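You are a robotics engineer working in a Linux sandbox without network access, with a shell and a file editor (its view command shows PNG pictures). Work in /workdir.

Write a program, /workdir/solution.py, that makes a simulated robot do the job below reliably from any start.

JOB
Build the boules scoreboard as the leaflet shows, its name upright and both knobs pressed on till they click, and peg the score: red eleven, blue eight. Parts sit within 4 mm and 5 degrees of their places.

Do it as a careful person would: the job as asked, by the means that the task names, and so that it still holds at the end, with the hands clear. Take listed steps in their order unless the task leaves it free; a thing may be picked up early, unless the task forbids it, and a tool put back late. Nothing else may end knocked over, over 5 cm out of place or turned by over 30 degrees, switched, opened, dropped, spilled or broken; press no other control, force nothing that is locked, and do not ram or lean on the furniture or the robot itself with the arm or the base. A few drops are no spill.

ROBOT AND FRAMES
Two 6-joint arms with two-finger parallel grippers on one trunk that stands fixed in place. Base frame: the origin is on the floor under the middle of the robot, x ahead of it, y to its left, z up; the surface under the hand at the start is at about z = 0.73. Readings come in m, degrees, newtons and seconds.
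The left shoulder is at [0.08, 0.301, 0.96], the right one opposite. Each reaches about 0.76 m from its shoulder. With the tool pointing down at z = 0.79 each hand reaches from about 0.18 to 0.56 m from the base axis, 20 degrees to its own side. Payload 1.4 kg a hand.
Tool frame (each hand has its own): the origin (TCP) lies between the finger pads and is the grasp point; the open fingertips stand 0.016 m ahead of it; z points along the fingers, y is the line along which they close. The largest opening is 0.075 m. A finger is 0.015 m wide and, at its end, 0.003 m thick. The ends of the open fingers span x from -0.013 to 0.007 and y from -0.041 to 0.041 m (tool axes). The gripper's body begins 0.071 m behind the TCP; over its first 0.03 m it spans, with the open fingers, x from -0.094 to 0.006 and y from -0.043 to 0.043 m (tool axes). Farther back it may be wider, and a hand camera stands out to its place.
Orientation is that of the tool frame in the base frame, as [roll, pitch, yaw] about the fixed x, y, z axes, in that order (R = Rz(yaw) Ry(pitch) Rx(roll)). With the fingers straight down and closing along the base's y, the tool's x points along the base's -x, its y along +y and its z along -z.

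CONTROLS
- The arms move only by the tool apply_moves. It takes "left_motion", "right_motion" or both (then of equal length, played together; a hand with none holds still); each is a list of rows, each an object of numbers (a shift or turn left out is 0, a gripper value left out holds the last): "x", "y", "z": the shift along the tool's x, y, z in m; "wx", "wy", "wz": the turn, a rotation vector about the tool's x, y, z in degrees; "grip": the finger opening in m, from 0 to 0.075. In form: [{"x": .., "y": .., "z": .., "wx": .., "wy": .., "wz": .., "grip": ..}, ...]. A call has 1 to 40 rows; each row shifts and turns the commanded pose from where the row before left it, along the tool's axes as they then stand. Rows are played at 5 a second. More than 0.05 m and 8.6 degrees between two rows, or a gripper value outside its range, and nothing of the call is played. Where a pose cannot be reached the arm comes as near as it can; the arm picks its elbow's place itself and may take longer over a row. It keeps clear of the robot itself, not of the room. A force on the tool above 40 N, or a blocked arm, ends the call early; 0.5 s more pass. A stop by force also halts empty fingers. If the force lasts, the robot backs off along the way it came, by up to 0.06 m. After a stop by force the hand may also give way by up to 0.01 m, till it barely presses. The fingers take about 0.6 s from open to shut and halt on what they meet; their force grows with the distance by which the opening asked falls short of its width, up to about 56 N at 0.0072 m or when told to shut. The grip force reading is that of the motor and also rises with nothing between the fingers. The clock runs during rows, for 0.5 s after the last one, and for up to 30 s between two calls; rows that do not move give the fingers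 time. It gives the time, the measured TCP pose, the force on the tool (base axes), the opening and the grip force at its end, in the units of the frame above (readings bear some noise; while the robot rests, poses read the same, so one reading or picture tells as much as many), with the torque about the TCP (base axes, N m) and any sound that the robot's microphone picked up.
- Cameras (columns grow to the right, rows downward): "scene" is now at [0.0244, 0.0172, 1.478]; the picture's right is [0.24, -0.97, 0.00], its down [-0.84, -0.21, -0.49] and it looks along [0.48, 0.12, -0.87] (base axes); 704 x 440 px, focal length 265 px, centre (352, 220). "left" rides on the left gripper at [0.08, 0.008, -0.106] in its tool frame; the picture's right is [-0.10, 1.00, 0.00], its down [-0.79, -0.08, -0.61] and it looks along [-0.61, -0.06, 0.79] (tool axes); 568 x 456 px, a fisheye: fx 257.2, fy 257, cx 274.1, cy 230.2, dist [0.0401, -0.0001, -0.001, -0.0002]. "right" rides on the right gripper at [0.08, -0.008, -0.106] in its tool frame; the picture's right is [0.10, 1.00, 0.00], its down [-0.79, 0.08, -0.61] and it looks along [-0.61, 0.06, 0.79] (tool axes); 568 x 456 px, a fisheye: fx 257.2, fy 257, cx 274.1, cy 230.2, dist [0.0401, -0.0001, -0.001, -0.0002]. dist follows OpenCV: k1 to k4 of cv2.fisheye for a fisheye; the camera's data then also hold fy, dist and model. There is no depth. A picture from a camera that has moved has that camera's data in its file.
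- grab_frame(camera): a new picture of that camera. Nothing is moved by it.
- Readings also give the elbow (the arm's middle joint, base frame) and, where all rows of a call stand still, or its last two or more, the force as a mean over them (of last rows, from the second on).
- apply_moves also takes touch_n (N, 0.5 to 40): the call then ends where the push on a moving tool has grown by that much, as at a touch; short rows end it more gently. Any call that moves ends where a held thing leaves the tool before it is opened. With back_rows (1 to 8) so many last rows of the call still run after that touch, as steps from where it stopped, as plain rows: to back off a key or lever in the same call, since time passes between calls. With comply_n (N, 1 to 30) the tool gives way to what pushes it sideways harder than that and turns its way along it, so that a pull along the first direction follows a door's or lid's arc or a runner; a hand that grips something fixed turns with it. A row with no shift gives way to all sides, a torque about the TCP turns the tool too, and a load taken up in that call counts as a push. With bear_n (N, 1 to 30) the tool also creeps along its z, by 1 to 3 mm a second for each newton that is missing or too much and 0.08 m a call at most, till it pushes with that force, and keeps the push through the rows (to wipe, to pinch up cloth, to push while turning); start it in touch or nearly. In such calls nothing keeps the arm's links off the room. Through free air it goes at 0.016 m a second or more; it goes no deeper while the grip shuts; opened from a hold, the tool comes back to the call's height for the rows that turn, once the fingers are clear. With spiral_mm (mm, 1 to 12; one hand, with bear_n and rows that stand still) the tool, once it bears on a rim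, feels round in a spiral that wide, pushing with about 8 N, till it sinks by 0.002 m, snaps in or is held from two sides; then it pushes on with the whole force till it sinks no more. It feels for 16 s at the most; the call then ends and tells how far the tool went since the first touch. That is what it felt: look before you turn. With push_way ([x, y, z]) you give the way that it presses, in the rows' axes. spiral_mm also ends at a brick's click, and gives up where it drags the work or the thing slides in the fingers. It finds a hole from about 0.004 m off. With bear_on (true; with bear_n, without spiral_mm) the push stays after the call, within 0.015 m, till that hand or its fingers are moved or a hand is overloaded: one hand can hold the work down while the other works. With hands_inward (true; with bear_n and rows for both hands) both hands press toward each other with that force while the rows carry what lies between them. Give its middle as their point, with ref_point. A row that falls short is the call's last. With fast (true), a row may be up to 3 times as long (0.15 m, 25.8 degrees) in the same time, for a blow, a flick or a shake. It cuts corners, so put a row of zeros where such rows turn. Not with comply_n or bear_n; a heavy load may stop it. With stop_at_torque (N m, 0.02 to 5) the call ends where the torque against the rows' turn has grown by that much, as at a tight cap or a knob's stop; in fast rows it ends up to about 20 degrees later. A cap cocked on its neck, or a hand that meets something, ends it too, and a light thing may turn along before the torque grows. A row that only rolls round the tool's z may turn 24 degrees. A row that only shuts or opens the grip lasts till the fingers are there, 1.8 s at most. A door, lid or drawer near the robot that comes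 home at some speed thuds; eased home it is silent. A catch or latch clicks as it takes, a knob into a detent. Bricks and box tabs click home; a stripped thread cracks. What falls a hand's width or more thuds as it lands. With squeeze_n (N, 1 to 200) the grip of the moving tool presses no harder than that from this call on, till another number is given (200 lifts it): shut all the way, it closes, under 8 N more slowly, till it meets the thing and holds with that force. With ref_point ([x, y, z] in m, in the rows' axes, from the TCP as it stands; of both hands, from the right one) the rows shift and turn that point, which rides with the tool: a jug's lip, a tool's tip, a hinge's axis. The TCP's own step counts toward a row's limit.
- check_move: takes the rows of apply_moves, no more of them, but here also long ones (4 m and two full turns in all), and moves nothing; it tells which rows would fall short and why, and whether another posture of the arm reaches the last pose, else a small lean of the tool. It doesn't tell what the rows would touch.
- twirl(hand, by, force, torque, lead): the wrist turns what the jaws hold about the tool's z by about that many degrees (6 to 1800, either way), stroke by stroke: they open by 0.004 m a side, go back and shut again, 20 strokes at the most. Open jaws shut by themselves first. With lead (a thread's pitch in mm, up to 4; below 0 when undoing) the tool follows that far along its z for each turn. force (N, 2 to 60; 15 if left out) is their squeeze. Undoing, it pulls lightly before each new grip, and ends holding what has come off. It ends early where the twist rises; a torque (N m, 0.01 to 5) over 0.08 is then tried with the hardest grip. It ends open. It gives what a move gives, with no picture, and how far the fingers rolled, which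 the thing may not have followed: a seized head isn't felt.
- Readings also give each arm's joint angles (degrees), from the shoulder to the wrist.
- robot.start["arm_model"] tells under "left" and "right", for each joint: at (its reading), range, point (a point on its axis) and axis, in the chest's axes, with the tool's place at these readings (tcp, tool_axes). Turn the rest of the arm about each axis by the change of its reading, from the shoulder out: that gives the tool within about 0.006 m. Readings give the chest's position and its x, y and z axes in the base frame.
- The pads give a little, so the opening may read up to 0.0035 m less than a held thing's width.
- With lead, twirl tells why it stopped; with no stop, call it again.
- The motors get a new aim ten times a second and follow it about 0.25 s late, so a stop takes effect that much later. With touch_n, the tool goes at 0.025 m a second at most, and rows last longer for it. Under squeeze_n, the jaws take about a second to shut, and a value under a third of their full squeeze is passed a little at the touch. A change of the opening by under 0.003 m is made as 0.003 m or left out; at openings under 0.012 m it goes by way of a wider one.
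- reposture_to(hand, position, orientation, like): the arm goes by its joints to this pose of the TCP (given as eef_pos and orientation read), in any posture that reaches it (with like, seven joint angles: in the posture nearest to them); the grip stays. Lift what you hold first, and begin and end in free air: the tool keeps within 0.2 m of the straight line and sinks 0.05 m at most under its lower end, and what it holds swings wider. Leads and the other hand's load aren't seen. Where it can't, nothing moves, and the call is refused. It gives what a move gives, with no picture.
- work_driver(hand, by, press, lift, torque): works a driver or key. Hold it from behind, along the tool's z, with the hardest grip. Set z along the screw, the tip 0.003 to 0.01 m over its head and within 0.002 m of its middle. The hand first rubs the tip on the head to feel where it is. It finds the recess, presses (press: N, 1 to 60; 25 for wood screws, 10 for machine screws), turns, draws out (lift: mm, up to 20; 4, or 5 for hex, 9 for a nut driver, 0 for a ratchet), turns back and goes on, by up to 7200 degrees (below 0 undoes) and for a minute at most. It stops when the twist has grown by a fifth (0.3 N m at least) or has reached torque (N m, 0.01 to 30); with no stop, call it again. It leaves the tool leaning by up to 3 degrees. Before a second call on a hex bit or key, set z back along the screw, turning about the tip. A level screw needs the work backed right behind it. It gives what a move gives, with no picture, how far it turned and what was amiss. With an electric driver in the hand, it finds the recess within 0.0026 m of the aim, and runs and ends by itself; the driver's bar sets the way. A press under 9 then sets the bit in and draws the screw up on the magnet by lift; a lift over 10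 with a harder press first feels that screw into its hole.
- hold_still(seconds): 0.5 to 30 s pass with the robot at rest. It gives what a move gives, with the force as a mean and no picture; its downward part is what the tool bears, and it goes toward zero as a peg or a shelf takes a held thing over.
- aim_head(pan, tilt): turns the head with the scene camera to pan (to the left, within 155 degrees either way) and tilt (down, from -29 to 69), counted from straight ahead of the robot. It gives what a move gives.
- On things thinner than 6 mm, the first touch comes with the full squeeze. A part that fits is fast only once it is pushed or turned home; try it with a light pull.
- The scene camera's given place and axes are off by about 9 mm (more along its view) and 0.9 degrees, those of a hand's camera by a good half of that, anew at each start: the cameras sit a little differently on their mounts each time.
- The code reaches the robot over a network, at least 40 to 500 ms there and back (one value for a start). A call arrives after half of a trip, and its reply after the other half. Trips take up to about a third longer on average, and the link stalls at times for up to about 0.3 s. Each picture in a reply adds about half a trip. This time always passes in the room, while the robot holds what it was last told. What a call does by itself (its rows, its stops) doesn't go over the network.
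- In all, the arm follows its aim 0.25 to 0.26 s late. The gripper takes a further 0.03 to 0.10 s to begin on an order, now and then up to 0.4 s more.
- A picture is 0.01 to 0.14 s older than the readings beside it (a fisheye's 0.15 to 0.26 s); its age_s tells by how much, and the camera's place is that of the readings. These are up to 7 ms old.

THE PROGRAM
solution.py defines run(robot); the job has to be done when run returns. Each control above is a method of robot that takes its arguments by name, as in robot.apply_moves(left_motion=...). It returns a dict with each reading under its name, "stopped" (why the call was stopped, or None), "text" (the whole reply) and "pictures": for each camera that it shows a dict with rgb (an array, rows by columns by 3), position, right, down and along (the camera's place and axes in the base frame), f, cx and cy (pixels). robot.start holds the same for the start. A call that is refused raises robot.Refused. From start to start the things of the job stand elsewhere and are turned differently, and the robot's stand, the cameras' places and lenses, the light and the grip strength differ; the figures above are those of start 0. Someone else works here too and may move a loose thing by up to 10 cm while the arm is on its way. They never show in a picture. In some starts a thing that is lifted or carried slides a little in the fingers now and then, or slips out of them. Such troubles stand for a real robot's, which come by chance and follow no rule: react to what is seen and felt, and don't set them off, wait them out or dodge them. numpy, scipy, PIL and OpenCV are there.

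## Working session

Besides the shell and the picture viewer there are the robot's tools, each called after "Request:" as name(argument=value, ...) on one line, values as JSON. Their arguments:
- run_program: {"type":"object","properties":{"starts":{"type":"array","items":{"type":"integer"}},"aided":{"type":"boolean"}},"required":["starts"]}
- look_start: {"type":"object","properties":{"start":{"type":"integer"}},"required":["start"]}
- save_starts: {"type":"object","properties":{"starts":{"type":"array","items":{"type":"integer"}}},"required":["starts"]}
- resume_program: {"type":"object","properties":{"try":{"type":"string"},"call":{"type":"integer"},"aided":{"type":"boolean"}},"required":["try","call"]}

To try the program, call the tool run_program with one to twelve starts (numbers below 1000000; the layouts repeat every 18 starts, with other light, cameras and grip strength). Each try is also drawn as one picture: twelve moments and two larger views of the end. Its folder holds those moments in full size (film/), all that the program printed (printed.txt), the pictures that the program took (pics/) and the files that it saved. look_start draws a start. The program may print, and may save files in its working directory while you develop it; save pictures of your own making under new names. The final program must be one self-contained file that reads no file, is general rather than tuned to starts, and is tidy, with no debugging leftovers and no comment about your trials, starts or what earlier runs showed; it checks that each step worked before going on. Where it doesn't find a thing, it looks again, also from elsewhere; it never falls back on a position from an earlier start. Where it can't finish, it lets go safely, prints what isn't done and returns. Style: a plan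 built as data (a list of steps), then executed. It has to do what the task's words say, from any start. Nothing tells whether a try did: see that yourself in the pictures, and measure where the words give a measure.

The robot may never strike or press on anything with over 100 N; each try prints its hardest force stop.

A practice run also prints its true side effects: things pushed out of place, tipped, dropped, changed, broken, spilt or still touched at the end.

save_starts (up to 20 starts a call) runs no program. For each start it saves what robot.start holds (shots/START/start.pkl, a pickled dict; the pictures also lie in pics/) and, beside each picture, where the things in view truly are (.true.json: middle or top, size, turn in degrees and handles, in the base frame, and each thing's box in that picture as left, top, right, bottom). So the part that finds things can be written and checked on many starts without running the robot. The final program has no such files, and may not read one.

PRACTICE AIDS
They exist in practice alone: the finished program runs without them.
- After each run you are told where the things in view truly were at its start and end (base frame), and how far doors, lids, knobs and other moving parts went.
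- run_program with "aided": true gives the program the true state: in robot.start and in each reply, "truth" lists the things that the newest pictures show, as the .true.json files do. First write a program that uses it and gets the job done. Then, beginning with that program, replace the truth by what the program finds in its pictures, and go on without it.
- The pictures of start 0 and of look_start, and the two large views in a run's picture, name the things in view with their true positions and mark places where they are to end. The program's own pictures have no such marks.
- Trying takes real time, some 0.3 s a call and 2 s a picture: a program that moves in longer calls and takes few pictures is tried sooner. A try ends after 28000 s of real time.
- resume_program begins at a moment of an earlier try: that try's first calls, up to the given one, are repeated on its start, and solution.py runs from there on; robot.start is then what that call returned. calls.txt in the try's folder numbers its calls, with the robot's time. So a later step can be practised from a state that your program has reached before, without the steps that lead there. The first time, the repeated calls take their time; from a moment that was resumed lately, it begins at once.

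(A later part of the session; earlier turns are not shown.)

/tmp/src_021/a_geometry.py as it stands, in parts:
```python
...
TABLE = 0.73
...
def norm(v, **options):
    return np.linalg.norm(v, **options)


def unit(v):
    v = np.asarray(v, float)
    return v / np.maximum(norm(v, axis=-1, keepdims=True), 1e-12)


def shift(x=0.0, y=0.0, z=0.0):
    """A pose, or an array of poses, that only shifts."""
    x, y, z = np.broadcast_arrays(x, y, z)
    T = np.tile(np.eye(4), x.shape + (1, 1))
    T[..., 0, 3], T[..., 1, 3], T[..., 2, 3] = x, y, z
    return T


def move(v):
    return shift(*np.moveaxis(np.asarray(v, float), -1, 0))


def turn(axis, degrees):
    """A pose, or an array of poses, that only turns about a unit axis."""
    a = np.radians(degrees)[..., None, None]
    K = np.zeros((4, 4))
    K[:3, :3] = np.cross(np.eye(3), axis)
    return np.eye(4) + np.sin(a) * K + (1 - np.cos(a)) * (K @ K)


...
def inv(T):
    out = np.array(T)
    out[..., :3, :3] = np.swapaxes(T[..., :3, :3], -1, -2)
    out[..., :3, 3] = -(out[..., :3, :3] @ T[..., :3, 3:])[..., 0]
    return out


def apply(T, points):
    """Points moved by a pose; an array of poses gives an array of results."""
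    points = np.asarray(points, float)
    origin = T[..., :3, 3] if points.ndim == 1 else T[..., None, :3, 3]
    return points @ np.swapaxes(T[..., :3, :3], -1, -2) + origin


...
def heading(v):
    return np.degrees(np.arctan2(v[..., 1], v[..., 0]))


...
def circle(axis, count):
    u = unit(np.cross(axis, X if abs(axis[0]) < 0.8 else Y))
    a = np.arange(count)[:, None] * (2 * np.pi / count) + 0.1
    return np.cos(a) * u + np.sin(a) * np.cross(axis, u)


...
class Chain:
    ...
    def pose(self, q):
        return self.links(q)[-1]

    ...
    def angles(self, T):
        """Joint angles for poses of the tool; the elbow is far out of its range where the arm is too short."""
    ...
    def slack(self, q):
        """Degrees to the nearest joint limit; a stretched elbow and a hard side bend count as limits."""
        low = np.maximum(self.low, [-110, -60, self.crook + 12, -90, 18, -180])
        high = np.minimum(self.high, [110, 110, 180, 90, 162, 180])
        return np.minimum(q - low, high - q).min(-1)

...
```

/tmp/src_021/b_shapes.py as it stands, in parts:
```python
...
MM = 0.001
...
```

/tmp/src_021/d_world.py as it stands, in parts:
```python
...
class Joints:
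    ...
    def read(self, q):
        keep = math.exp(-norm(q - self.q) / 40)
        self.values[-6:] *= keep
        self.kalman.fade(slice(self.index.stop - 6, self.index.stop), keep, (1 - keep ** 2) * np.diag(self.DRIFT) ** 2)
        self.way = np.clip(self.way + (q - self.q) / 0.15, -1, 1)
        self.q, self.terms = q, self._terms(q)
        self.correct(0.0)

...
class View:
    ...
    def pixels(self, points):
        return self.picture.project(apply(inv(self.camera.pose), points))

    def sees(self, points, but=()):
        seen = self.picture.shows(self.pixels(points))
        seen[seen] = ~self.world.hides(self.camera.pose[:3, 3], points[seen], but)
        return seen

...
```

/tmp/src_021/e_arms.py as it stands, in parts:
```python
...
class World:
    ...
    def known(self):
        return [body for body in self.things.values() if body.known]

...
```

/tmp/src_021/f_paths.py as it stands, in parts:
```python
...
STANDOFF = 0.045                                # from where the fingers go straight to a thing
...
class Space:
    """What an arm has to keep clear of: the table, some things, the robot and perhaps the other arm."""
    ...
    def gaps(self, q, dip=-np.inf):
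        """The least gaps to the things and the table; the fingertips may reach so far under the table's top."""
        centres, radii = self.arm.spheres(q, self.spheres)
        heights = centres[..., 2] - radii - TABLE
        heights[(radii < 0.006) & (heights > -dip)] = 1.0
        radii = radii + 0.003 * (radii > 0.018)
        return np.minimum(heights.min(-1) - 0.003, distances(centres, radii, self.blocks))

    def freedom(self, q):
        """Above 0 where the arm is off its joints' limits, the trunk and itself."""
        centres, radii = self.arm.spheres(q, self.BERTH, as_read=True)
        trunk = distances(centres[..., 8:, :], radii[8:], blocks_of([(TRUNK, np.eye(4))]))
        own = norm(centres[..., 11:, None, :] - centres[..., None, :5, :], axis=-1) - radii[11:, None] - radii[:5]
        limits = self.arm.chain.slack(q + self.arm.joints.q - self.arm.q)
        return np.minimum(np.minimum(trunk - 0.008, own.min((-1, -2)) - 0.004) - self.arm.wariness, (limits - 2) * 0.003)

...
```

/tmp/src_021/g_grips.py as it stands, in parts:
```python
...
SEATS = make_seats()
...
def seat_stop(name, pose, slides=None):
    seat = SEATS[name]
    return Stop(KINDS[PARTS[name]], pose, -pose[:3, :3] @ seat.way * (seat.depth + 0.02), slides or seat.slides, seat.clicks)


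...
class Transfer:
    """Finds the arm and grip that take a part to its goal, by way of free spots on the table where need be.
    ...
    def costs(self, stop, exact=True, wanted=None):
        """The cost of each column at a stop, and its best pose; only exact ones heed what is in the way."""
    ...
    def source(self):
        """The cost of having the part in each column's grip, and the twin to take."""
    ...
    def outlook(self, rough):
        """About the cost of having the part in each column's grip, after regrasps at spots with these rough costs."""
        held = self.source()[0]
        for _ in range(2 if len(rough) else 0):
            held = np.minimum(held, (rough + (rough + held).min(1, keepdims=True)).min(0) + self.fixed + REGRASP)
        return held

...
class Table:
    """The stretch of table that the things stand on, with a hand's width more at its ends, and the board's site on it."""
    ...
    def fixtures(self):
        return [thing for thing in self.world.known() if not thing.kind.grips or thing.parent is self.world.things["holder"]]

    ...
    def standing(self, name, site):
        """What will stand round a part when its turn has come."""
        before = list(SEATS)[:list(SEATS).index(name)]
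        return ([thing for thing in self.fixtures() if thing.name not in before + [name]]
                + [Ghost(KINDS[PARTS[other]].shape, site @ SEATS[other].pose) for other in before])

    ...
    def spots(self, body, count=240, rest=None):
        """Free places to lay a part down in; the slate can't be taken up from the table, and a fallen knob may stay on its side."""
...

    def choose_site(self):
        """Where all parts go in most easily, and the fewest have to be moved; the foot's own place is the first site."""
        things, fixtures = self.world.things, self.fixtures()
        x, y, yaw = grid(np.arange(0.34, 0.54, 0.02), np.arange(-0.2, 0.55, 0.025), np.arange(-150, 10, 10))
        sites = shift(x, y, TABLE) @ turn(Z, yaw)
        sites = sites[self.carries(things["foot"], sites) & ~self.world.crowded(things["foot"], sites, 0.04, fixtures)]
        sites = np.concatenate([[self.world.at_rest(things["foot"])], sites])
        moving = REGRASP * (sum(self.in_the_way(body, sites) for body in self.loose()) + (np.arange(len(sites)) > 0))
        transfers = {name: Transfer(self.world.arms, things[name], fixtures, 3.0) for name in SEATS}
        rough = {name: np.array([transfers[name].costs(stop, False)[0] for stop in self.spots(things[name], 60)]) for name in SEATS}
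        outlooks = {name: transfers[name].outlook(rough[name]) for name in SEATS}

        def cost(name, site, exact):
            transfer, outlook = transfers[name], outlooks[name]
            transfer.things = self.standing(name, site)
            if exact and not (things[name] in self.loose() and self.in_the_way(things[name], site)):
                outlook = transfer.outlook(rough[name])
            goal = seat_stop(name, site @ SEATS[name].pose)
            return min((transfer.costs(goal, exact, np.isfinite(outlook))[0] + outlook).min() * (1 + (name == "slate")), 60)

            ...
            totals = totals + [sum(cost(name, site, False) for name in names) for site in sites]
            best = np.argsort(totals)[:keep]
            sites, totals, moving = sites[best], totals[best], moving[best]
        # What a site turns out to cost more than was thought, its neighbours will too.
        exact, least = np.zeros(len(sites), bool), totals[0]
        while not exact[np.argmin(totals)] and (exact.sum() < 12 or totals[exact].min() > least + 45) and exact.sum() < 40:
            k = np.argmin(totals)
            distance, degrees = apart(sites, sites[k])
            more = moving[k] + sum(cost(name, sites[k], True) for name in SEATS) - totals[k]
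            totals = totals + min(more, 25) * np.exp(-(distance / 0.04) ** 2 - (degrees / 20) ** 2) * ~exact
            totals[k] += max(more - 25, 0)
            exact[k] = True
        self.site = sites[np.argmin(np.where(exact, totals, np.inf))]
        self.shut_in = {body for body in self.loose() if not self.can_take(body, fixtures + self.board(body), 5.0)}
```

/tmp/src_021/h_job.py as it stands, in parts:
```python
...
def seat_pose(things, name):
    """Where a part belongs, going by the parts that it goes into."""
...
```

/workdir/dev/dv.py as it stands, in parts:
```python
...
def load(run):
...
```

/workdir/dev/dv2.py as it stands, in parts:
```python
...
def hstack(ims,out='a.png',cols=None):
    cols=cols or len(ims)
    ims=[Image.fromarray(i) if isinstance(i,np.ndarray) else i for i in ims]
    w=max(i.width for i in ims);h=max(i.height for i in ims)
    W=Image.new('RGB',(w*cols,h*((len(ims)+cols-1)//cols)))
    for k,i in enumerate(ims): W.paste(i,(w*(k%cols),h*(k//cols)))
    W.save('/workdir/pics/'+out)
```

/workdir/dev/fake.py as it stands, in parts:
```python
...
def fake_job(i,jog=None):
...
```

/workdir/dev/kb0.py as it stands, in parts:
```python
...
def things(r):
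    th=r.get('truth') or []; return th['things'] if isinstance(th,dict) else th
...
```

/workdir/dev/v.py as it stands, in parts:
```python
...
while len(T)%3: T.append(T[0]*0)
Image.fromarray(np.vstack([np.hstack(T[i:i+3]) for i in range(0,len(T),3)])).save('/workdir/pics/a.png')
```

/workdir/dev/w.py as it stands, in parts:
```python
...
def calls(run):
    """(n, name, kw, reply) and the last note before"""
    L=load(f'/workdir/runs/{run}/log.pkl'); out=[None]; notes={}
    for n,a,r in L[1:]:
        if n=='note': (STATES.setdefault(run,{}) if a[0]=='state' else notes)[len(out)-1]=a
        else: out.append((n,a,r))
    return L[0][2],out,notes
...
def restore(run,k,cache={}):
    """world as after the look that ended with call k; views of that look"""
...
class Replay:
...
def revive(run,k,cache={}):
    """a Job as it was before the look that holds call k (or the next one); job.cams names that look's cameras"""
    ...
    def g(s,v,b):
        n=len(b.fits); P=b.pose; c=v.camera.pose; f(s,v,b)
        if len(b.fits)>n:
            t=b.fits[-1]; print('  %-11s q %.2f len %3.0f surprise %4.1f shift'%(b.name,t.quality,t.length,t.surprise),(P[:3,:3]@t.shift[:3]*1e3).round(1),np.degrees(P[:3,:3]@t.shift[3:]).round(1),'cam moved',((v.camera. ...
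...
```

```bash
cd /workdir/dev; W=170 ./f 86 190 420 bpos | grep -v "^[0-9]* gl\|^[0-9]* se[0-9]\|fingers" | head -70
```

```text
194 look left,right bpos 58 red post off [-1.39 0.76 28.17] rot [-0.07 0.41 -0.03]
200 enter red post short 0 strength 17
202 stir 1.5N r2 tip [-0.5 -3.2 9.5] rot [-0.9 0.1 0.4]
206 stir 2.5N r0 tip [-1.2 -2.5 -0.6] rot [-0.4 0.1 -0.3]
208 relax tip [-1 -2.5 -0.4] rot [-0.4 0.2 -0.5]
208 release left
211 verify red post
214 look left,right bpos 53 red post off [0.39 -0.4 1.17] rot [0.74 -0.2 -0.32]
214 take blue post left grip [-3 -8 57] z[0 0.94 0.34]
221 look left bpos 82
225 look left bpos 79
242 look left bpos 78
242 put left
248 look left bpos 82 blue post off [-0.13 82.6 12.9] rot [-89.22 -17.35 16.84]
254 relax
254 release left
259 look left bpos 83
259 take blue post left grip [-3 -8 76] z[0 1 -0.09]
266 look left bpos 88
270 look left bpos 86
283 look left bpos 82 blue post off [0.28 82.53 10.15] rot [-88.82 -17.47 18.54]
283 put left
287 look left bpos 85 blue post off [4.7 203.09 14.29] rot [-56.39 -86.12 86.23]
297 relax
297 release left
302 look left bpos 88
302 take blue post left grip [-3 -8 93] z[0 0.94 -0.34]
307 look left bpos 88
315 look left bpos 88
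332 look left bpos 88 blue post off [4.52 202.23 10.64] rot [-56.13 -86.2 86.29]
332 put left
336 look left bpos 86 blue post off [86.12 198.43 14.53] rot [-55.14 -87.46 87.54]
342 relax
342 release left
347 look left bpos 89
347 take blue post left grip [-3 -8 93] z[0 0.94 -0.34]
350 look left bpos 89
354 look left bpos 90
367 look left bpos 85 blue post off [88.51 193.95 9.94] rot [-55.06 -87.32 87.44]
367 put left
369 look left bpos 85 blue post off [88.59 194.11 10.74] rot [-55.09 -87.41 87.39]
375 relax
375 release left
380 look left bpos 89
380 take blue post left grip [-3 -8 93] z[0 0.94 -0.34]
383 look left bpos 89
387 look left bpos 89
404 look left bpos 86 blue post off [88.62 193.83 11.61] rot [-54.7 -87.54 87.78]
404 put left
406 look left bpos 86 blue post off [88.58 194.08 12.23] rot [-54.78 -87.59 87.73]
418 relax
418 release left
```

```bash
cd /workdir/dev; sed -n 80,140p w.py; cat > /tmp/t.py <<'E'
from w import *
run='021_start86'
for k in (354,367,387,404):
    j=revive(run,k); w=j.world; b=w.things['blue post']
    goal=seat_stop('blue post',seat_pose(w.things,'blue post'))
    t=Transfer(w.arms,b,w.known()); s=t.source()[0]; g,ch=t.costs(goal)
    c=np.argmin(s+g); print(k,'held',t.holder and t.holder.hand,'best',(s+g)[c],s[c],g[c],t.columns[c][0].hand,(t.columns[c][1].pose[:3,3]*1e3).round(),t.columns[c][1].pose[:3,2].round(2),'feasible at goal',np.isfinite(g).sum())
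    arm=t.holder or t.columns[c][0]; G=arm.hold if t.holder else t.columns[c][1].pose
    sp=Space(arm,[.046,.062],t.things)
    for back,out in [(0,0),(0,1),(1,0)]:
        q=arm.angles(move(out*goal.outs[0])@goal.poses[0]@G@shift(z=-back*STANDOFF))
        print('   ',back,out,q.round(1),'slack %.1f'%arm.chain.slack(q),'gap %.1f free %.1f'%(sp.gaps(q)*1e3,sp.freedom(q)*1e3))
    print(arm.chain.low,arm.chain.high)
E
cp /tmp/t.py t.py; python t.py
```

```text
    w=W0(Stub(st)); del W0.track
    last=[c[2] for c in C[1:k+1] if 'left_eef_pos' in c[2]][-1]
    for a in w.arms:
        a.read(last); a.joints.true=S['q'][a.hand]; a.tool.parent=None; a.tool.rel=S['tools'][a.hand]
    for n,c in w.cameras.items(): c.parent=None; c.rel=S['cameras'][n]
    for n,b in w.things.items(): b.parent=None; b.rel,b.known=S['things'][n][:2]
    return w,[View(w,w.cameras[c[1]['camera']],pic(c)) for c in C[k-len(cams)+1:k+1]]
def zoom(v,point,half=60,sc=4,lines=True,bodies=None):
    c=v.pixels(np.array([point]))[0]; H,W=v.picture.rgb.shape[:2]
    x=int(np.clip(c[0],half,W-half)); y=int(np.clip(c[1],half,H-half))
    return overlay(v,bodies if lines else [],sc,(x-half,y-half,x+half,y+half))
class Replay:
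    class Refused(Exception): pass
    def __init__(s,st,C): s.start,s.C,s.n=st,C,0
    def __getattr__(s,name):
        def call(**k):
            s.n+=1; c=s.C[s.n]; assert c[0]==name,(s.n,c[0],name)
            return dict(c[2],pictures={c[1]['camera']:pic(c)}) if name=='grab_frame' else c[2]
        return call
def revive(run,k,cache={}):
    """a Job as it was before the look that holds call k (or the next one); job.cams names that look's cameras"""
    if run not in cache: cache[run]=calls(run)
    st,C,N=cache[run]; SS=STATES[run]
    k=min(j for j in SS if j+1+len(SS[j][1])>=k); _,cams,S=SS[k]
    track=World.track; World.track=lambda s,v:None
    job=Job(World(Replay(st,C))); World.track=track; w=job.world; w.robot.n=k; job.cams=cams; M=w.kalman.members
    n=len(S['P']); 
    for m,d in zip(M,S['members']):
        if isinstance(m,Joints): m.values,m.way,m.q=d; m.terms=m._terms(m.q); m.correct(0.0)
        else:
            m.parent=None if d[0] is None else M[d[0]]; m.rel=d[1]
            if d[2] is not None: m.known=d[2]
    w.kalman.P=S['P'].copy(); w.whites={w.cameras[n]:v for n,v in S['whites'].items() if v is not None}
    for a,(l,b,g),gap in zip(w.arms,S['loads'],S['gaps']): a.load,a.burden,a.grip,a.gap=(w.things[l] if l else None),b,g,gap
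    job.placed=set(S.get('placed',()))
    for nm in S.get('tumbled',()): w.things[nm].tumbled=True
    if S['site'] is not None: job.table=Table(w); job.table.site=S['site']
    return job
def onward(job,run):
    """moves a revived job on to its next look; False at the end"""
    w=job.world; r=w.robot; SS=STATES[run]; later=[j for j in SS if j>=r.n]
    if not later: return False
    k=min(later); _,job.cams,S=SS[k]; M=w.kalman.members; ev=list(S['events'])
    while True:
        while ev and ev[0][0]<=r.n:
            _,name,par,rel,cov=ev.pop(0); w.things[name].settle(None if par is None else M[par],rel,cov)
        if r.n>=k: break
        r.n+=1; rep=r.C[r.n][2]
        if 'left_eef_pos' in rep:
            for a in w.arms: a.read(rep)
    for m,d in zip(M,S['members']):
        if isinstance(m,Body): m.known=d[2]
    for a,(l,b,g) in zip(w.arms,S['loads']): a.load,a.burden,a.grip=(w.things[l] if l else None),b,g
    return True
def verbose():
    f=World._follow
    def g(s,v,b):
        n=len(b.fits); P=b.pose; c=v.camera.pose; f(s,v,b)
        if len(b.fits)>n:
            t=b.fits[-1]; print('  %-11s q %.2f len %3.0f surprise %4.1f shift'%(b.name,t.quality,t.length,t.surprise),(P[:3,:3]@t.shift[:3]*1e3).round(1),np.degrees(P[:3,:3]@t.shift[3:]).round(1),'cam moved',((v.camera.pose-c)[:3,3]*1e3).round(1))
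    World._follow=g
354 held None best inf inf 0.7802664544175176 left [-3. -1. 34.] [ 0.    0.34 -0.94] feasible at goal 259
    0 0 [  0.4  56.2  71.7  52.  109.7 -90.4] slack 27.6 gap 18.9 free 42.0
    0 1 [  0.4  52.7  69.2  58.  109.7 -90.4] slack 27.6 gap 46.2 free 42.0
    1 0 [  2.3  52.6  68.4  59.6 109.7 -88.4] slack 28.4 gap 50.0 free 42.0
[-148.  -88.    2.  -88.    2. -118.] [173. 118. 175.  88. 178. 118.]
367 held left best inf inf 0.7805999432088223 left [-3. -1. 34.] [ 0.    0.34 -0.94] feasible at goal 277
    0 0 [ 10.2  74.3  53.4  75.5 157.4 -65.3] slack 4.6 gap 17.5 free 7.7
    0 1 [ 10.2  69.5  53.9  79.7 157.4 -65.3] slack 4.6 gap 50.0 free 7.7
    1 0 [ 15.1  80.7  37.6  94.7 155.1 -54.5] slack -6.7 gap 32.5 free -25.5
[-148.  -88.    2.  -88.    2. -118.] [173. 118. 175.  88. 178. 118.]
387 held None best inf inf 0.7800837460916672 left [-3. -1. 34.] [ 0.    0.34 -0.94] feasible at goal 259
    0 0 [  0.4  56.2  71.7  52.  109.7 -90.4] slack 27.6 gap 18.9 free 42.0
    0 1 [  0.4  52.7  69.2  58.  109.7 -90.4] slack 27.6 gap 46.3 free 42.0
    1 0 [  2.3  52.6  68.4  59.6 109.7 -88.5] slack 28.4 gap 50.0 free 42.0
[-148.  -88.    2.  -88.    2. -118.] [173. 118. 175.  88. 178. 118.]
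404 held left best inf inf 0.7799994467986826 left [-3. -1. 34.] [ 0.    0.34 -0.94] feasible at goal 277
    0 0 [ 10.2  74.1  53.2  76.  157.5 -65.1] slack 4.5 gap 19.5 free 7.3
    0 1 [ 10.2  69.4  53.7  80.2 157.5 -65.2] slack 4.5 gap 50.0 free 7.2
    1 0 [ 15.1  80.7  37.3  95.3 155.1 -54.3] slack -7.3 gap 34.5 free -27.0
[-148.  -88.    2.  -88.    2. -118.] [173. 118. 175.  88. 178. 118.]
```

```bash
cd /workdir/dev; cat fake.py; grep -h -A0 "site" ../runs/017_start50/trace.txt ../runs/021_start86/trace.txt | head; W=170 ./f 86 60 135 foot | grep -v "^[0-9]* se[0-9]\|fingers" | head -50
```

```text
"""A kinematic stand-in: perfect arms, no pictures. Tests the planning."""
from w import *
import traceback
class FakeRobot:
    class Refused(Exception): pass
    def __init__(s,start):
        s.start=start; s.cmd={h:read_pose(start,h) for h in HANDS}; s.gap={h:OPEN for h in HANDS}; s.width=0; s.t=0
    def reply(s):
        r={'stopped':None,'text':'','clock':s.t}
        for h in HANDS:
            r[h+'_eef_pos']=s.cmd[h][:3,3]; r[h+'_orientation']=Rotation.from_matrix(s.cmd[h][:3,:3]).as_euler('xyz',degrees=True); r[h+'_finger_gap']=s.gap[h]; r[h+'_gripper_force']=0; r[h+'_force']=np.zeros(3)
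        return r
    def apply_moves(s,**k):
        for h in HANDS:
            for row in k.get(h+'_motion',[]):
                v=[row.get(n,0) for n in ('x','y','z','wx','wy','wz')]
                assert norm(v[:3])<=0.05 and norm(v[3:])<=8.6, v
                s.cmd[h]=s.cmd[h]@twist(np.r_[v[:3],np.radians(v[3:])]); s.t+=0.2
                if 'grip' in row: s.gap[h]=row['grip'] or s.width
        s.t+=0.5
        return s.reply()
    def check_move(s,**k): return {'text':''}
    def hold_still(s,seconds): s.t+=seconds; return s.reply()
def fake_job(i,jog=None):
    w=ideal(i); r=FakeRobot(w.robot.start); w.robot=r; Arm.FRICTION=np.full(6,1e-6); Arm.strain=lambda *a:np.zeros(6)
    job=Job(w); job.log=[]
    for a in w.arms: a.read(r.reply())
    if not w.things['leaflet'].known: w.things['leaflet'].rel=shift(0.7,0.25,.73)@turn(Z,-90)@shift(y=-.096); w.things['leaflet'].known=True
    def look(*c,**k):
        r.t+=1; job.looks+=len(c)
        for b in w.known(): b.fits=[Fit(0,0,0,1,100,0)]
        return []
    job.looks=0; job.look=look
    take=job.take
    def take2(body,leg): r.width=leg.grip.width; job.log.append(body.name[0]+body.name.split()[-1][:2]+':'+leg.arm.hand[0]); return take(body,leg)
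    job.take=take2
    def enter(f): job.glide(f.arm,f.aim(f.short)); return True
    def recognise(b,v):
        for m in w.family(b): m.known=True
        job.log.append('FOUND'); return True
    job.recognise=recognise; job.enter=enter; job.press=lambda f:(setattr(w,'clicks',w.clicks+1),job.log.append('%.0fN'%f.arm.strength(f.arm.q)))
    return job
def site(job,i):
    f='/tmp/site%d.pkl'%i
    if os.path.exists(f) and not os.environ.get('SITE'): job.table.site=pickle.load(open(f,'rb'))
    else: job.table.choose_site(); pickle.dump(job.table.site,open(f,'wb'))
    job.random=np.random.default_rng(2)
_route=Space.route
def route(s,a,b,r):
    try: return _route(s,a,b,r)
    except NoWay:
        E=np.array([a,b]); print('noway',s.arm.hand,E.round(),s.arm.pose(E)[:,:3,3],'gaps',s.gaps(E),'free',s.freedom(E),flush=True); globals().update(NW=(s,a,b)); raise
Space.route=route
def go(i):
    job=fake_job(i); w=job.world; t0=time.time(); out=''
    try:
        for a in w.arms:
            job.play(a,a.orders(np.linspace(a.q,a.polar(-a.chain.side*heading(a.tool.pose[:3,3]-a.chain.base),0.2,0.99,10),20))); job.park(a)
        job.surveyed=True; job.table=Table(w); site(job,i); S=job.table.site; out+='(%.2f %.2f) %.0f %.0fs '%(*S[:2,3],heading(S[:3,0]),time.time()-t0)
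        if os.environ.get('JOG'):
            n=np.random.default_rng(int(os.environ['JOG'])+i).normal(size=3); job.table.site=S@shift(*n[:2]*0.005)@turn(Z,n[2]*2)
        left=execute(job,PLAN); job.stand_down()
        if left: out+=' FAIL '+left[0].words
    except Trouble as e: out+=' FAIL %r in %s '%(e,[f.name for f in traceback.extract_tb(e.__traceback__)][1:])
    return '%d: %s n=%d %s | robot %.0fs pics %d cpu %.0fs'%(i,out,len(job.log),' '.join(job.log),w.robot.t,job.looks,time.time()-t0)
if __name__=='__main__':
    from multiprocessing import Pool
    for o in Pool(2).imap(go,[int(a) for a in sys.argv[1:]] or range(18)): print(o,flush=True)
  21   55  312  site [0.46 0.37] 0.0
  21   55  312  clear_site
--
 173  455  849  clear_site
--
  31   52  384  site [0.48 0.37] 0.0
  31   52  384  clear_site
63 look left foot 56
67 gl [-1.5 0.6 1.9] deg 0.2
69 relax
69 release left
72 gl [0 -4 -2.2] deg 0.7
74 look left foot 53
74 take foot left grip [-69 -18 24] z[0.17 0 -0.98]
79 look left foot 71
83 look left foot 77
89 gl [-2.6 2.2 -2.1] deg 0.5
91 gl [1.2 -0.4 -2.6] deg 0.1
93 gl [0 0.4 -1.4] deg 0.3
95 gl [-0.5 0 -1.6] deg 0.2
98 gl [-3.9 -0.3 -4.8] deg 0.8
100 look left foot 77
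100 put left
106 look left foot 78
110 gl [-0.8 0.5 1] deg 0.4
112 relax
112 release left
115 gl [-1.1 0 -0.2] deg 0.5
117 look left foot 80
117 take red post left grip [3 -8 60] z[0 1 0]
122 look left foot 71
126 look left foot 71
134 gl [0.6 -0.2 1] deg 0.4
```

```bash
cd /workdir/dev; cat > sites.py <<'E'
"""sites.py layout [reserve]: exact costs per part at the sites that choose_site looks at"""
from fake import *
import inspect,textwrap
src=open('/workdir/src/g_grips.py').read(); src=textwrap.dedent(src[src.index('    def choose_site'):])
src=src.replace("more = moving[k] + sum(cost(name, sites[k], True) for name in SEATS) - totals[k]","cs=[cost(name, sites[k], True) for name in SEATS]; print('(%.2f %.3f) %4.0f mv %2.0f'%(*sites[k][:2,3],heading(sites[k][:3,0]),moving[k]),' '.join('%4.1f'%c for c in cs),'= %.1f'%(moving[k]+sum(cs)),flush=True); more = moving[k] + sum(cs) - totals[k]")
if len(sys.argv)>2: src=src.replace('fixtures, 3.0)','fixtures, %s)'%sys.argv[2])
exec(src); Table.choose_site=choose_site
job=fake_job(int(sys.argv[1])); w=job.world
for n,b in w.things.items(): print(n,(b.centre*1e3).round(),round(heading(b.pose[:3,0])),end=' | ')
print(); job.table=Table(w); job.table.choose_site()
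E
(python sites.py 14 7 > /tmp/s2.txt &); python sites.py 14; sleep 15; cat /tmp/s2.txt
```

```text
foot [609. 259. 743.] -72 | red post [485. 566. 739.] -74 | blue post [475. 448. 739.] -86 | holder [500. -50. 741.] -87 | name bar [414. 167. 742.] -94 | slate [497.   5. 816.] -87 | leaflet [751. 176. 774.] -90 | jack [ 505. -136.  767.] -87 | chalk [502. -82. 766.] -87 | first knob [360. 220. 749.] 156 | second knob [489. 261. 749.] -169 | first peg [399.  11. 737.] -118 | second peg [380. -77. 737.] -70 | 
(0.44 0.250)  -10 mv 20  1.9 60.0 60.0  2.5  1.2  1.4  1.5  0.2  4.2  3.9  4.4 = 161.2
(0.46 0.350)    0 mv 20  1.9 21.7 13.1  2.9  1.2  1.4  1.7  1.2  4.3  4.4  4.4 = 78.2
(0.46 0.200)  -20 mv 20  1.9 21.7 60.0  2.9  1.3  1.4  1.9  0.3  4.2  4.0  4.3 = 124.1
(0.50 0.275)  -10 mv 20  1.9 60.0 60.0  3.6  1.5  1.4  1.9  1.2  4.3  4.1  4.4 = 164.2
(0.50 0.350)    0 mv 20  1.9 23.7 60.0  3.6  1.5  1.4  1.9  1.2  4.3  4.2  4.4 = 128.0
foot [609. 259. 743.] -72 | red post [485. 566. 739.] -74 | blue post [475. 448. 739.] -86 | holder [500. -50. 741.] -87 | name bar [414. 167. 742.] -94 | slate [497.   5. 816.] -87 | leaflet [751. 176. 774.] -90 | jack [ 505. -136.  767.] -87 | chalk [502. -82. 766.] -87 | first knob [360. 220. 749.] 156 | second knob [489. 261. 749.] -169 | first peg [399.  11. 737.] -118 | second peg [380. -77. 737.] -70 | 
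(0.46 0.400)  -10 mv 10  2.5 60.0 12.6  4.7  1.7  1.5  1.8  0.7  4.3  3.8  5.6 = 109.4
(0.52 0.400)  -40 mv 10  2.8 60.0 10.7 12.9  3.0  2.0  3.3  0.1 60.0  2.9  6.2 = 173.8
(0.48 0.250)  -60 mv 15  2.8 60.0 11.3  9.6  2.5  1.7  2.0  0.3 60.0  3.0  4.9 = 173.1
(0.44 0.500) -110 mv 15  2.9 60.0 11.6  7.5  2.3  2.4  1.6  0.8  4.4  3.2  5.7 = 117.3
(0.52 0.300) -140 mv 15  3.8 60.0 11.6  7.7  2.3  3.0  1.8  0.5  4.7  3.2  5.0 = 118.6
(0.48 0.475)  -30 mv 15  2.8 60.0 10.8 11.0  2.8  1.8  2.3  0.3 60.0  2.9  6.2 = 175.9
(0.50 0.450) -120 mv 15  4.1 60.0 11.6  8.6  2.4  4.0  1.8  0.5  4.5  3.2  4.8 = 120.4
(0.50 0.325)  -50 mv 15  2.8 60.0 11.1 10.2  3.4  1.8  2.0  0.3 60.0  3.0  6.1 = 175.8
(0.50 0.425)    0 mv 10  2.5 60.0 13.6  4.8  1.6  1.7  2.9  0.8  4.5  3.6  4.9 = 110.9
(0.48 0.200) -150 mv 20  2.9 60.0 11.5 11.7  2.4  2.4  1.7  0.7  4.5  3.1  5.6 = 126.5
(0.46 0.325)  -10 mv 15  2.4 60.0 13.3  3.8  1.6  1.4  2.0  1.1  4.4  4.2  4.8 = 114.1
(0.52 0.375)  -10 mv 10  2.5 60.0 13.2  4.9  1.6  1.8  4.0  0.8  4.6  3.5  5.3 = 112.2
```

```bash
cd /workdir/dev; sed -n '/^class Chain/,$p' ../src/a_geometry.py; cat > t.py <<'E'
from fake import *
job=fake_job(14); w=job.world; T=job.table=Table(w); fx=T.fixtures()
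for res in (0,3,5):
  for name in ('red post','blue post'):
    t=Transfer(w.arms,w.things[name],fx,res); rough=np.array([t.costs(s,False)[0] for s in T.spots(w.things[name],60)])
    s=t.source()[0]; print(res,name,'source',np.isfinite(s).sum(),s.min().round(1),end=' | '); o=t.outlook(rough); print(np.isfinite(o).sum(),end=' | ')
    for x,y,a in [(.46,.35,0),(.48,.375,0),(.468,.377,0),(.44,.5,-110),(.5,.45,-120),(.48,.25,-60),(.5,.325,-50),(.52,.3,-140),(.46,.4,-10),(.46,.4,-90)]:
        site=shift(x,y,TABLE)@turn(Z,a); t.things=T.standing(name,site)
        print('%.1f'%(t.costs(seat_stop(name,site@SEATS[name].pose))[0]+o).min(),end=' ')
    print(flush=True)
E
python t.py
```

```text
class Chain:
    """An arm's joints in closed form: a yaw, three pitches, a side bend and a roll."""
    JOINTS = [0, 1, 3, 4, 5, 6]
    LEVEL = np.array([0.0, 0.0, 90.0, 0.0, 90.0, 0.0])
    AHEAD = frame([-Z, Y, X])

    def __init__(self, start, hand):
        model = start["arm_model"][hand]
        self.low, self.high = np.array(model["range"])[self.JOINTS].T
        chest = frame(start["chest axes"], start["chest position"])
        T, points = chest, []
        for joint, level in zip(self.JOINTS, self.LEVEL):
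            point = np.array(model["point"][joint])
            points.append(apply(T, point))
            T = T @ move(point) @ turn(unit(model["axis"][joint]), level - model["at"][joint]) @ move(-point)
        wrist = np.array([points[4][0], points[0][1], points[5][2]])
        self.side = math.copysign(1, model["axis"][0][2])
        self.base = np.array([points[0][0], points[0][1], points[1][2]])
        self.stub = points[1][0] - points[0][0]
        self.upper = points[2][2] - points[1][2]
        self.fore = norm(points[3] - points[2])
        self.crook = math.degrees(math.asin((points[3][2] - points[2][2]) / self.fore))
        self.neck = wrist[0] - points[3][0]
        self.tool = self.AHEAD[:3, :3].T @ (apply(T, model["tcp"]) - wrist)

    def links(self, q):
        """Frames at the shoulder, elbow, forearm's end and wrist, and the tool's pose."""
        q = np.moveaxis(np.asarray(q, float) - self.LEVEL, -1, 0)
        shoulder = move(self.base) @ turn(Z, self.side * q[0]) @ shift(self.stub) @ turn(Y, q[1])
        elbow = shoulder @ shift(z=self.upper) @ turn(Y, q[2] - self.crook)
        end = elbow @ shift(self.fore) @ turn(Y, q[3] + self.crook)
        wrist = end @ shift(self.neck) @ turn(Z, -self.side * q[4])
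        return shoulder, elbow, end, wrist, wrist @ turn(X, self.side * q[5]) @ self.AHEAD @ move(self.tool)

    def pose(self, q):
        return self.links(q)[-1]

    def jacobian(self, q):
        """The tool's shift and turn (radians) for one degree at each joint."""
        shoulder, elbow, end, wrist, tool = self.links(q)
        axes = np.array([self.side * Z, shoulder[:3, 1], elbow[:3, 1], end[:3, 1],
                         -self.side * wrist[:3, 2], self.side * wrist[:3, 0]])
        points = np.array([self.base] + [T[:3, 3] for T in (shoulder, elbow, end, wrist, wrist)])
        return np.radians(np.vstack([np.cross(axes, tool[:3, 3] - points).T, axes.T]))

    def angles(self, T):
        """Joint angles for poses of the tool; the elbow is far out of its range where the arm is too short."""
        wrist = apply(T, -self.tool) - self.base
        yaw = heading(wrist)
        M = turn(Z, -yaw) @ T @ inv(self.AHEAD)
        pitch = np.arctan2(-M[..., 2, 0], M[..., 0, 0])
        bend = np.degrees(np.arcsin(np.clip(M[..., 1, 0], -1, 1)))
        roll = np.degrees(np.arctan2(-M[..., 1, 2], M[..., 1, 1]))
        out = np.hypot(wrist[..., 0], wrist[..., 1]) - self.stub - self.neck * np.cos(pitch)
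        up = wrist[..., 2] + self.neck * np.sin(pitch)
        c = (out ** 2 + up ** 2 - self.upper ** 2 - self.fore ** 2) / (2 * self.upper * self.fore)
        fold = np.arccos(np.clip(c, -1, 1))
        shoulder = np.degrees(np.arctan2(out, up) - np.arctan2(self.fore * np.sin(fold), self.upper + self.fore * np.cos(fold)))
        elbow = np.degrees(fold) + self.crook
        return np.stack([self.side * yaw, shoulder, np.where(c < 1, elbow, -300 * c),
                         wrap(np.degrees(pitch) - shoulder - elbow + 90), 90 - self.side * bend, self.side * roll], -1)

    def slack(self, q):
        """Degrees to the nearest joint limit; a stretched elbow and a hard side bend count as limits."""
        low = np.maximum(self.low, [-110, -60, self.crook + 12, -90, 18, -180])
        high = np.minimum(self.high, [110, 110, 180, 90, 162, 180])
        return np.minimum(q - low, high - q).min(-1)

    def can_follow(self, path):
        """Whether a path of joint angles keeps within the joints' ranges, and has no jumps."""
        within = (path > self.low - 1) & (path < self.high + 1) & (path[:, 2:3] > self.crook + 3)
        return within.all() and (np.abs(np.diff(path, axis=0)) < 20).all()
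0 red post source 29 0.6 | 126 | 20.0 21.3 21.2 inf inf inf inf inf inf inf 
0 blue post source 50 0.6 | 192 | 12.1 11.9 11.5 8.4 6.4 4.4 4.3 7.7 10.8 9.1 
3 red post source 29 0.6 | 125 | 21.7 inf inf inf inf inf inf inf inf inf 
3 blue post source 48 0.6 | 191 | 13.1 12.7 12.3 10.5 10.5 5.5 4.9 10.5 11.5 9.7 
5 red post source 29 0.6 | 76 | inf inf inf inf inf inf inf inf inf inf 
5 blue post source 48 0.6 | 191 | inf 14.7 13.1 10.9 10.9 10.5 10.4 11.0 12.0 10.1 
```

```bash
cd /workdir/dev; cat > t.py <<'E'
from fake import *
job=fake_job(14); w=job.world; T=job.table=Table(w); fx=T.fixtures()
name='red post'; S=T.spots(w.things[name],10000); print(len(S)); 
P=np.array([s.poses[0] for s in S]); c=apply(P,w.things[name].shape.middle); print(np.histogram(heading(P[:,:3,2]),12,(-180,180))[0]); print(np.histogram2d(c[:,0],c[:,1],[np.arange(.2,.7,.05),np.arange(-.3,.71,.1)])[0].astype(int))
for res,n in ((3,60),(3,240),(3,600),(5,600)):
    t0=time.time()
    t=Transfer(w.arms,w.things[name],fx,res); rough=np.array([t.costs(s,False)[0] for s in S[:n]])
    s=t.source()[0]; print(res,n,'source',np.isfinite(s).sum(),s.min().round(1),end=' | '); o=t.outlook(rough); print(np.isfinite(o).sum(),end=' | ')
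    for x,y,a in [(.46,.35,0),(.48,.375,0),(.468,.377,0),(.44,.5,-110),(.5,.45,-120),(.48,.25,-60),(.5,.325,-50),(.52,.3,-140),(.46,.4,-10),(.46,.4,-90)]:
        site=shift(x,y,TABLE)@turn(Z,a); t.things=T.standing(name,site)
        print('%.1f'%(t.costs(seat_stop(name,site@SEATS[name].pose))[0]+o).min(),end=' ')
    print('%.0fs'%(time.time()-t0),flush=True)
for c,(arm,g) in zip(s,t.columns):
    if np.isfinite(c): print(arm.hand[0],(g.pose[:3,3]*1e3).round()[2],round(math.degrees(math.asin(g.pose[2,2]))),int(np.sign(g.pose[0,1])),end=' | ')
E
python t.py
```

```text
645
[79 43 41 52 54 59 77 45 35 50 50 60]
[[ 0  0  0  0  0  0  0  0  0  0]
 [ 0  0  0  0  0  0  0  0  0  0]
 [ 0  0  0  0  0  0  0  0  0  0]
 [ 0  0  0  0  0  0  0  0  0  0]
 [ 0  0  0  0  0  0  0  0  3  1]
 [ 0  0  0  0  0  0  0  0 36 24]
 [ 0  0  0  0  0  0  0  0 67 69]
 [ 0 12  9  0  0  0  0  0 74 69]
 [ 0 41 97 14  0  0  0  1 73 55]]
3 60 source 29 0.6 | 125 | 21.7 inf inf inf inf inf inf inf inf inf 1s
3 240 source 29 0.6 | 192 | 19.2 18.4 18.4 17.3 17.3 16.8 16.8 17.3 17.7 16.6 1s
3 600 source 29 0.6 | 193 | 12.7 18.4 18.4 17.3 17.3 16.8 16.8 17.3 17.7 16.6 2s
5 600 source 29 0.6 | 193 | 20.2 19.5 19.4 18.1 18.1 17.6 17.6 18.1 18.7 17.4 2s
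l 31.0 -5 -1 | l 30.0 0 -1 | l 29.0 5 -1 | l 29.0 10 -1 | l 28.0 15 -1 | l 27.0 20 -1 | l 45.0 0 -1 | l 44.0 5 -1 | l 44.0 10 -1 | l 43.0 15 -1 | l 42.0 20 -1 | l 60.0 0 -1 | l 59.0 5 -1 | l 59.0 10 -1 | l 58.0 15 -1 | l 57.0 20 -1 | l 74.0 5 -1 | l 74.0 10 -1 | l 73.0 15 -1 | l 72.0 20 -1 | l 89.0 10 -1 | l 88.0 15 -1 | l 87.0 20 -1 | l 104.0 10 -1 | l 103.0 15 -1 | l 102.0 20 -1 | l 118.0 15 -1 | l 117.0 20 -1 | l 132.0 20 -1 | 
```

```bash
cd /workdir/dev; cat ../src/c_picture.py | sed -n 1,70p; cat > faces.py <<'E'
from w import *
out=[]
for run in sys.argv[2:]:
    st,C,N=calls(run)
    for k in [k for k in N if N[k][0]=='look'][::2]:
        w,V=restore(run,k); b=w.things['name bar']
        if not b.known: continue
        for v in V:
            eye=apply(inv(b.pose),v.camera.pose[:3,3]); s=-np.sign(eye[1])
            u,z=np.meshgrid(np.arange(-60,60,0.25),np.arange(24,0,-0.25))
            P=apply(b.pose,np.dstack([s*u,-12*s+0*u,z])*MM)
            seen=v.sees(P[::8,::8].reshape(-1,3),[b]).mean(); facing=abs(unit(eye-(0,-0.012*s,0.012))[1]); d=norm(eye)
            if seen>0.8 and facing>0.2:
                im=cv2.remap(v.picture.rgb,v.pixels(P).astype(np.float32),None,cv2.INTER_CUBIC)
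                out.append((run,k,seen,facing,d,im))
pickle.dump(out,open(sys.argv[1],'wb')); print(len(out))
E
(python faces.py /tmp/fa1.pkl 021_start84 021_start98 021_start82 019_start72 019_start75 018_start44 >/tmp/f1.txt &) ; python faces.py /tmp/fa2.pkl 021_start99 021_start88 021_start96 021_start116 019_start73 019_start74; sleep 8; cat /tmp/f1.txt; cat > t.py <<'E'
from w import *
F=sum((pickle.load(open('/tmp/fa%d.pkl'%i,'rb')) for i in (1,2)),[])
F.sort(key=lambda f:-f[3]/f[4]); T=[]
for f in F[:12]+F[12::len(F)//18][:18]:
    im=f[5].clip(0,255).astype(np.uint8); cv2.putText(im,'%.2f %.2f'%f[3:5],(0,12),0,0.4,(255,0,255),1); T.append(im)
Image.fromarray(np.vstack([np.hstack(T[i:i+3]) for i in range(0,30,3)])).save('/workdir/pics/a.png')
E
python t.py
```

```text
# ---------------------------------------------------------------- pictures

# A stuff's colour against the table's: hue and its spread in degrees, least and usual saturation.
COLOURS = {"wood": (39, 12, 0.1, 0.32), "red": (2, 11, 0.25, 0.6), "blue": (-141, 20, 0.2, 0.5),
           "yellow": (53, 7, 0.35, 0.7), "orange": (27, 6, 0.5, 0.8), "brown": (27, 14, 0.06, 0.2)}
SHADES = {"hole": -2.5, "dark": -2.5, "steel": -3.0, "white": 5.0}
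CONTRARY = {"hole": 0.0, "white": 0.7, "steel": 1.0}     # the weight of an edge whose shades run the wrong way
STEEL = CUES.index("steel")      # it mirrors the table, so only the sharpness of its rim tells it from its shadow


def ramp(value, low, high):
    return np.clip((value - low) / (high - low), 0, 1)


def sample(image, pixels):
    pixels = np.ascontiguousarray(pixels, np.float32)
    return cv2.remap(image, pixels, None, cv2.INTER_LINEAR, borderMode=cv2.BORDER_REPLICATE)


class Picture:
    """One picture with its lens, and maps of how much each pixel looks like each stuff."""

    def __init__(self, data):
        self.rgb = np.asarray(data["rgb"], np.float32)[..., :3]
        self.size = np.array(self.rgb.shape[1::-1])
        self.f = np.array([data["f"], data.get("fy", data["f"])], float)
        self.centre = np.array([data["cx"], data["cy"]], float)
        self.bend = np.r_[data["dist"][::-1], 1.0] if data.get("model") == "fisheye" else None
        self.given = frame([data["right"], data["down"], data["along"]], data["position"])
        self.tone = np.log(cv2.GaussianBlur(self.rgb, (0, 0), 0.6) + 12)
        self.white = np.zeros(3, np.float32)
        self.maps = {}

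    def project(self, points):
        r = np.maximum(np.hypot(points[..., 0], points[..., 1]), 1e-9)
        t = np.minimum(np.arctan2(r, points[..., 2]), 1.5)
        out = np.tan(t) if self.bend is None else t * np.polyval(self.bend, t * t)
        return points[..., :2] * (out / r)[..., None] * self.f + self.centre

    def shows(self, pixels):
        inside = ((pixels > 3) & (pixels < self.size - 4)).all(-1)
        return inside if self.bend is None else inside & (norm(pixels - self.centre, axis=-1) < 275)

    def balance(self, table_pixels):
        """Takes the table's colour for grey."""
        self.white = np.median(sample(self.tone, table_pixels[None])[0], axis=0)

    def likeness(self, cue):
        if cue not in self.maps:
            tone = self.tone - self.white
            a, b = tone[..., 0] - (tone[..., 1] + tone[..., 2]) / 2, (tone[..., 1] - tone[..., 2]) * math.sqrt(0.75)
            if cue in COLOURS:
                hue, spread, least, usual = COLOURS[cue]
                off = wrap(np.degrees(np.arctan2(b, a)) - hue)
                like = ramp(np.hypot(a, b), least, usual) * ramp(np.abs(off), 2 * spread, spread)
            elif cue == "plain":
                like = ramp(np.hypot(a, b), 0.25, 0.12) * ramp(tone.max(-1), -1.3, -0.9)
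            else:
                like = SHADES[cue] * (tone.min(-1) if cue == "white" else tone.max(-1))
            self.maps[cue] = like.astype(np.float32)
        return self.maps[cue]

    def _window(self, image, pixels, margin):
        """The part of a map round some pixels, and their places in it."""
        low = np.clip([pixels[..., k].min() - margin for k in (0, 1)], 0, self.size - 8).astype(int)
        high = np.clip([pixels[..., k].max() + margin + 1 for k in (0, 1)], low + 8, self.size).astype(int)
        return image[low[1]:high[1], low[0]:high[0]], pixels - low

86
93
```

View /workdir/pics/a.png

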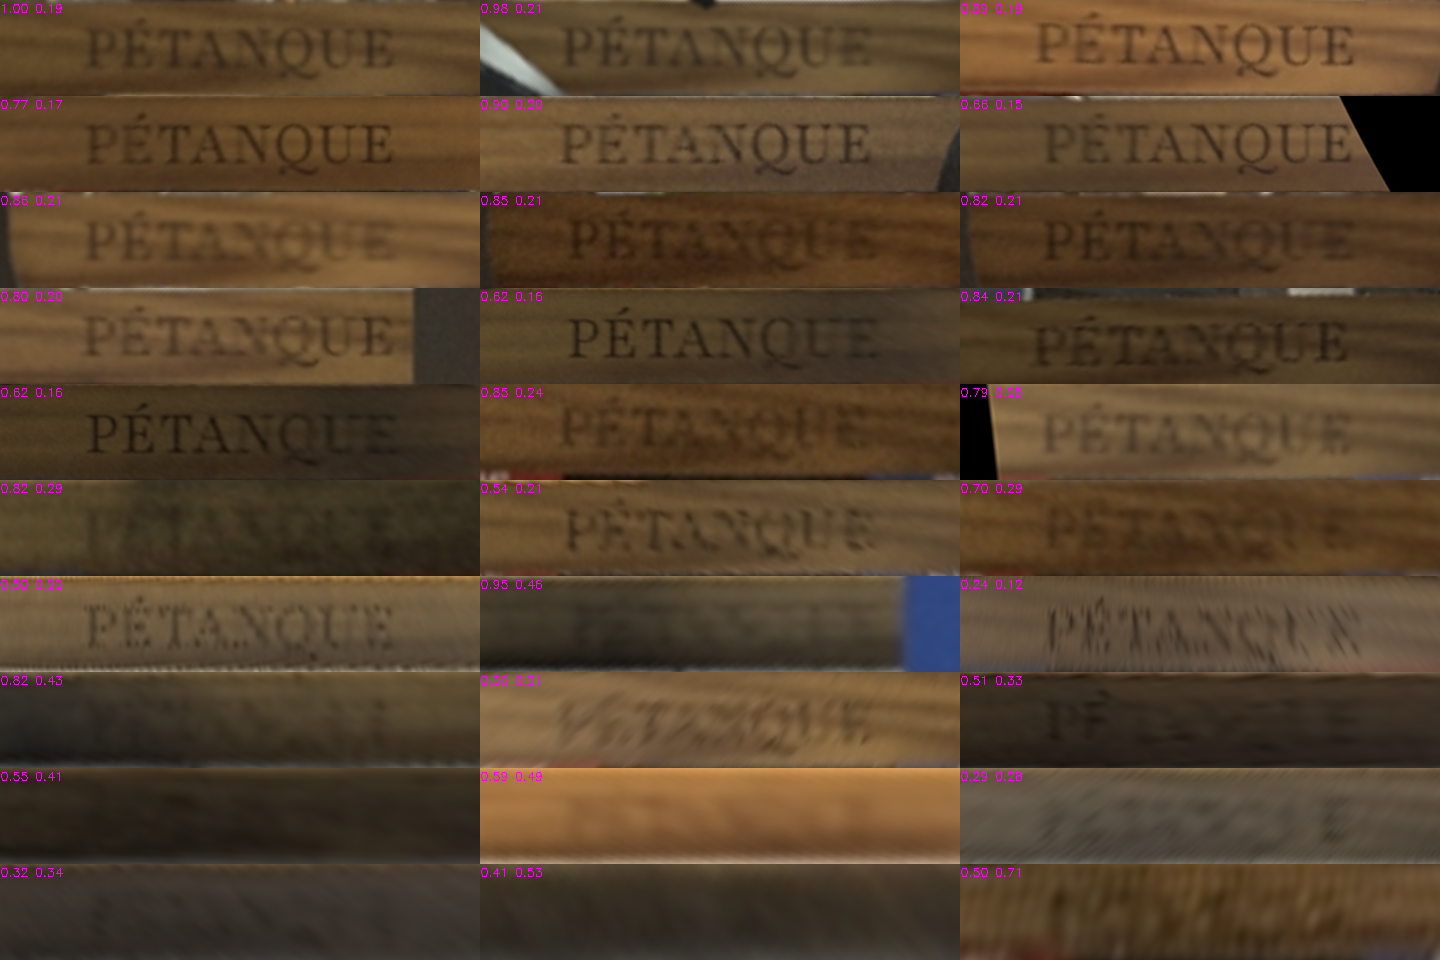

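```bash
cd /workdir/dev; cat > t.py <<'E'
from w import *
F=sum((pickle.load(open('/tmp/fa%d.pkl'%i,'rb')) for i in (1,2)),[])
F.sort(key=lambda f:-f[3]/f[4])
def ink(im):
    g=np.log(im[...,0]+12); return cv2.GaussianBlur(g,(0,0),8)-cv2.GaussianBlur(g,(0,0),1)
ref=ink(F[3][5])[14:-14,70:-70]; A=[];O=[]
for f in F[:45]:
    a=ink(f[5]); r=cv2.matchTemplate(a[:,50:-50],ref,cv2.TM_CCOEFF_NORMED); y,x=np.unravel_index(r.argmax(),r.shape)
    if r.max()>0.6: A.append(a[y:y+68,50+x:50+x+340]/a[y:y+68,50+x:50+x+340].std()); O.append((x-20,y-14))
print(len(A),np.mean(O,0)/4,np.std(O,0)/4)
m=np.mean(A,0); im=cv2.resize(np.clip(200-m*50,0,255).astype(np.uint8),None,fx=5,fy=5,interpolation=cv2.INTER_CUBIC); im=cv2.cvtColor(im,cv2.COLOR_GRAY2RGB)
for x in range(-40,41,5):
    u=int((x+42.5)*20); cv2.putText(im,str(x),(u-8,12),0,0.4,(255,0,0),1)
    for z in range(5,21,5): v=int((20.5-z)*20); cv2.circle(im,(u,v),2,(255,0,0),-1)
Image.fromarray(im).save('/workdir/pics/a.png')
E
python t.py
```

```text
34 [-0.1985  0.2279] [0.6439 0.4592]/workdir/dev/t.py:5: RuntimeWarning: invalid value encountered in log
  g=np.log(im[...,0]+12); return cv2.GaussianBlur(g,(0,0),8)-cv2.GaussianBlur(g,(0,0),1)
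```

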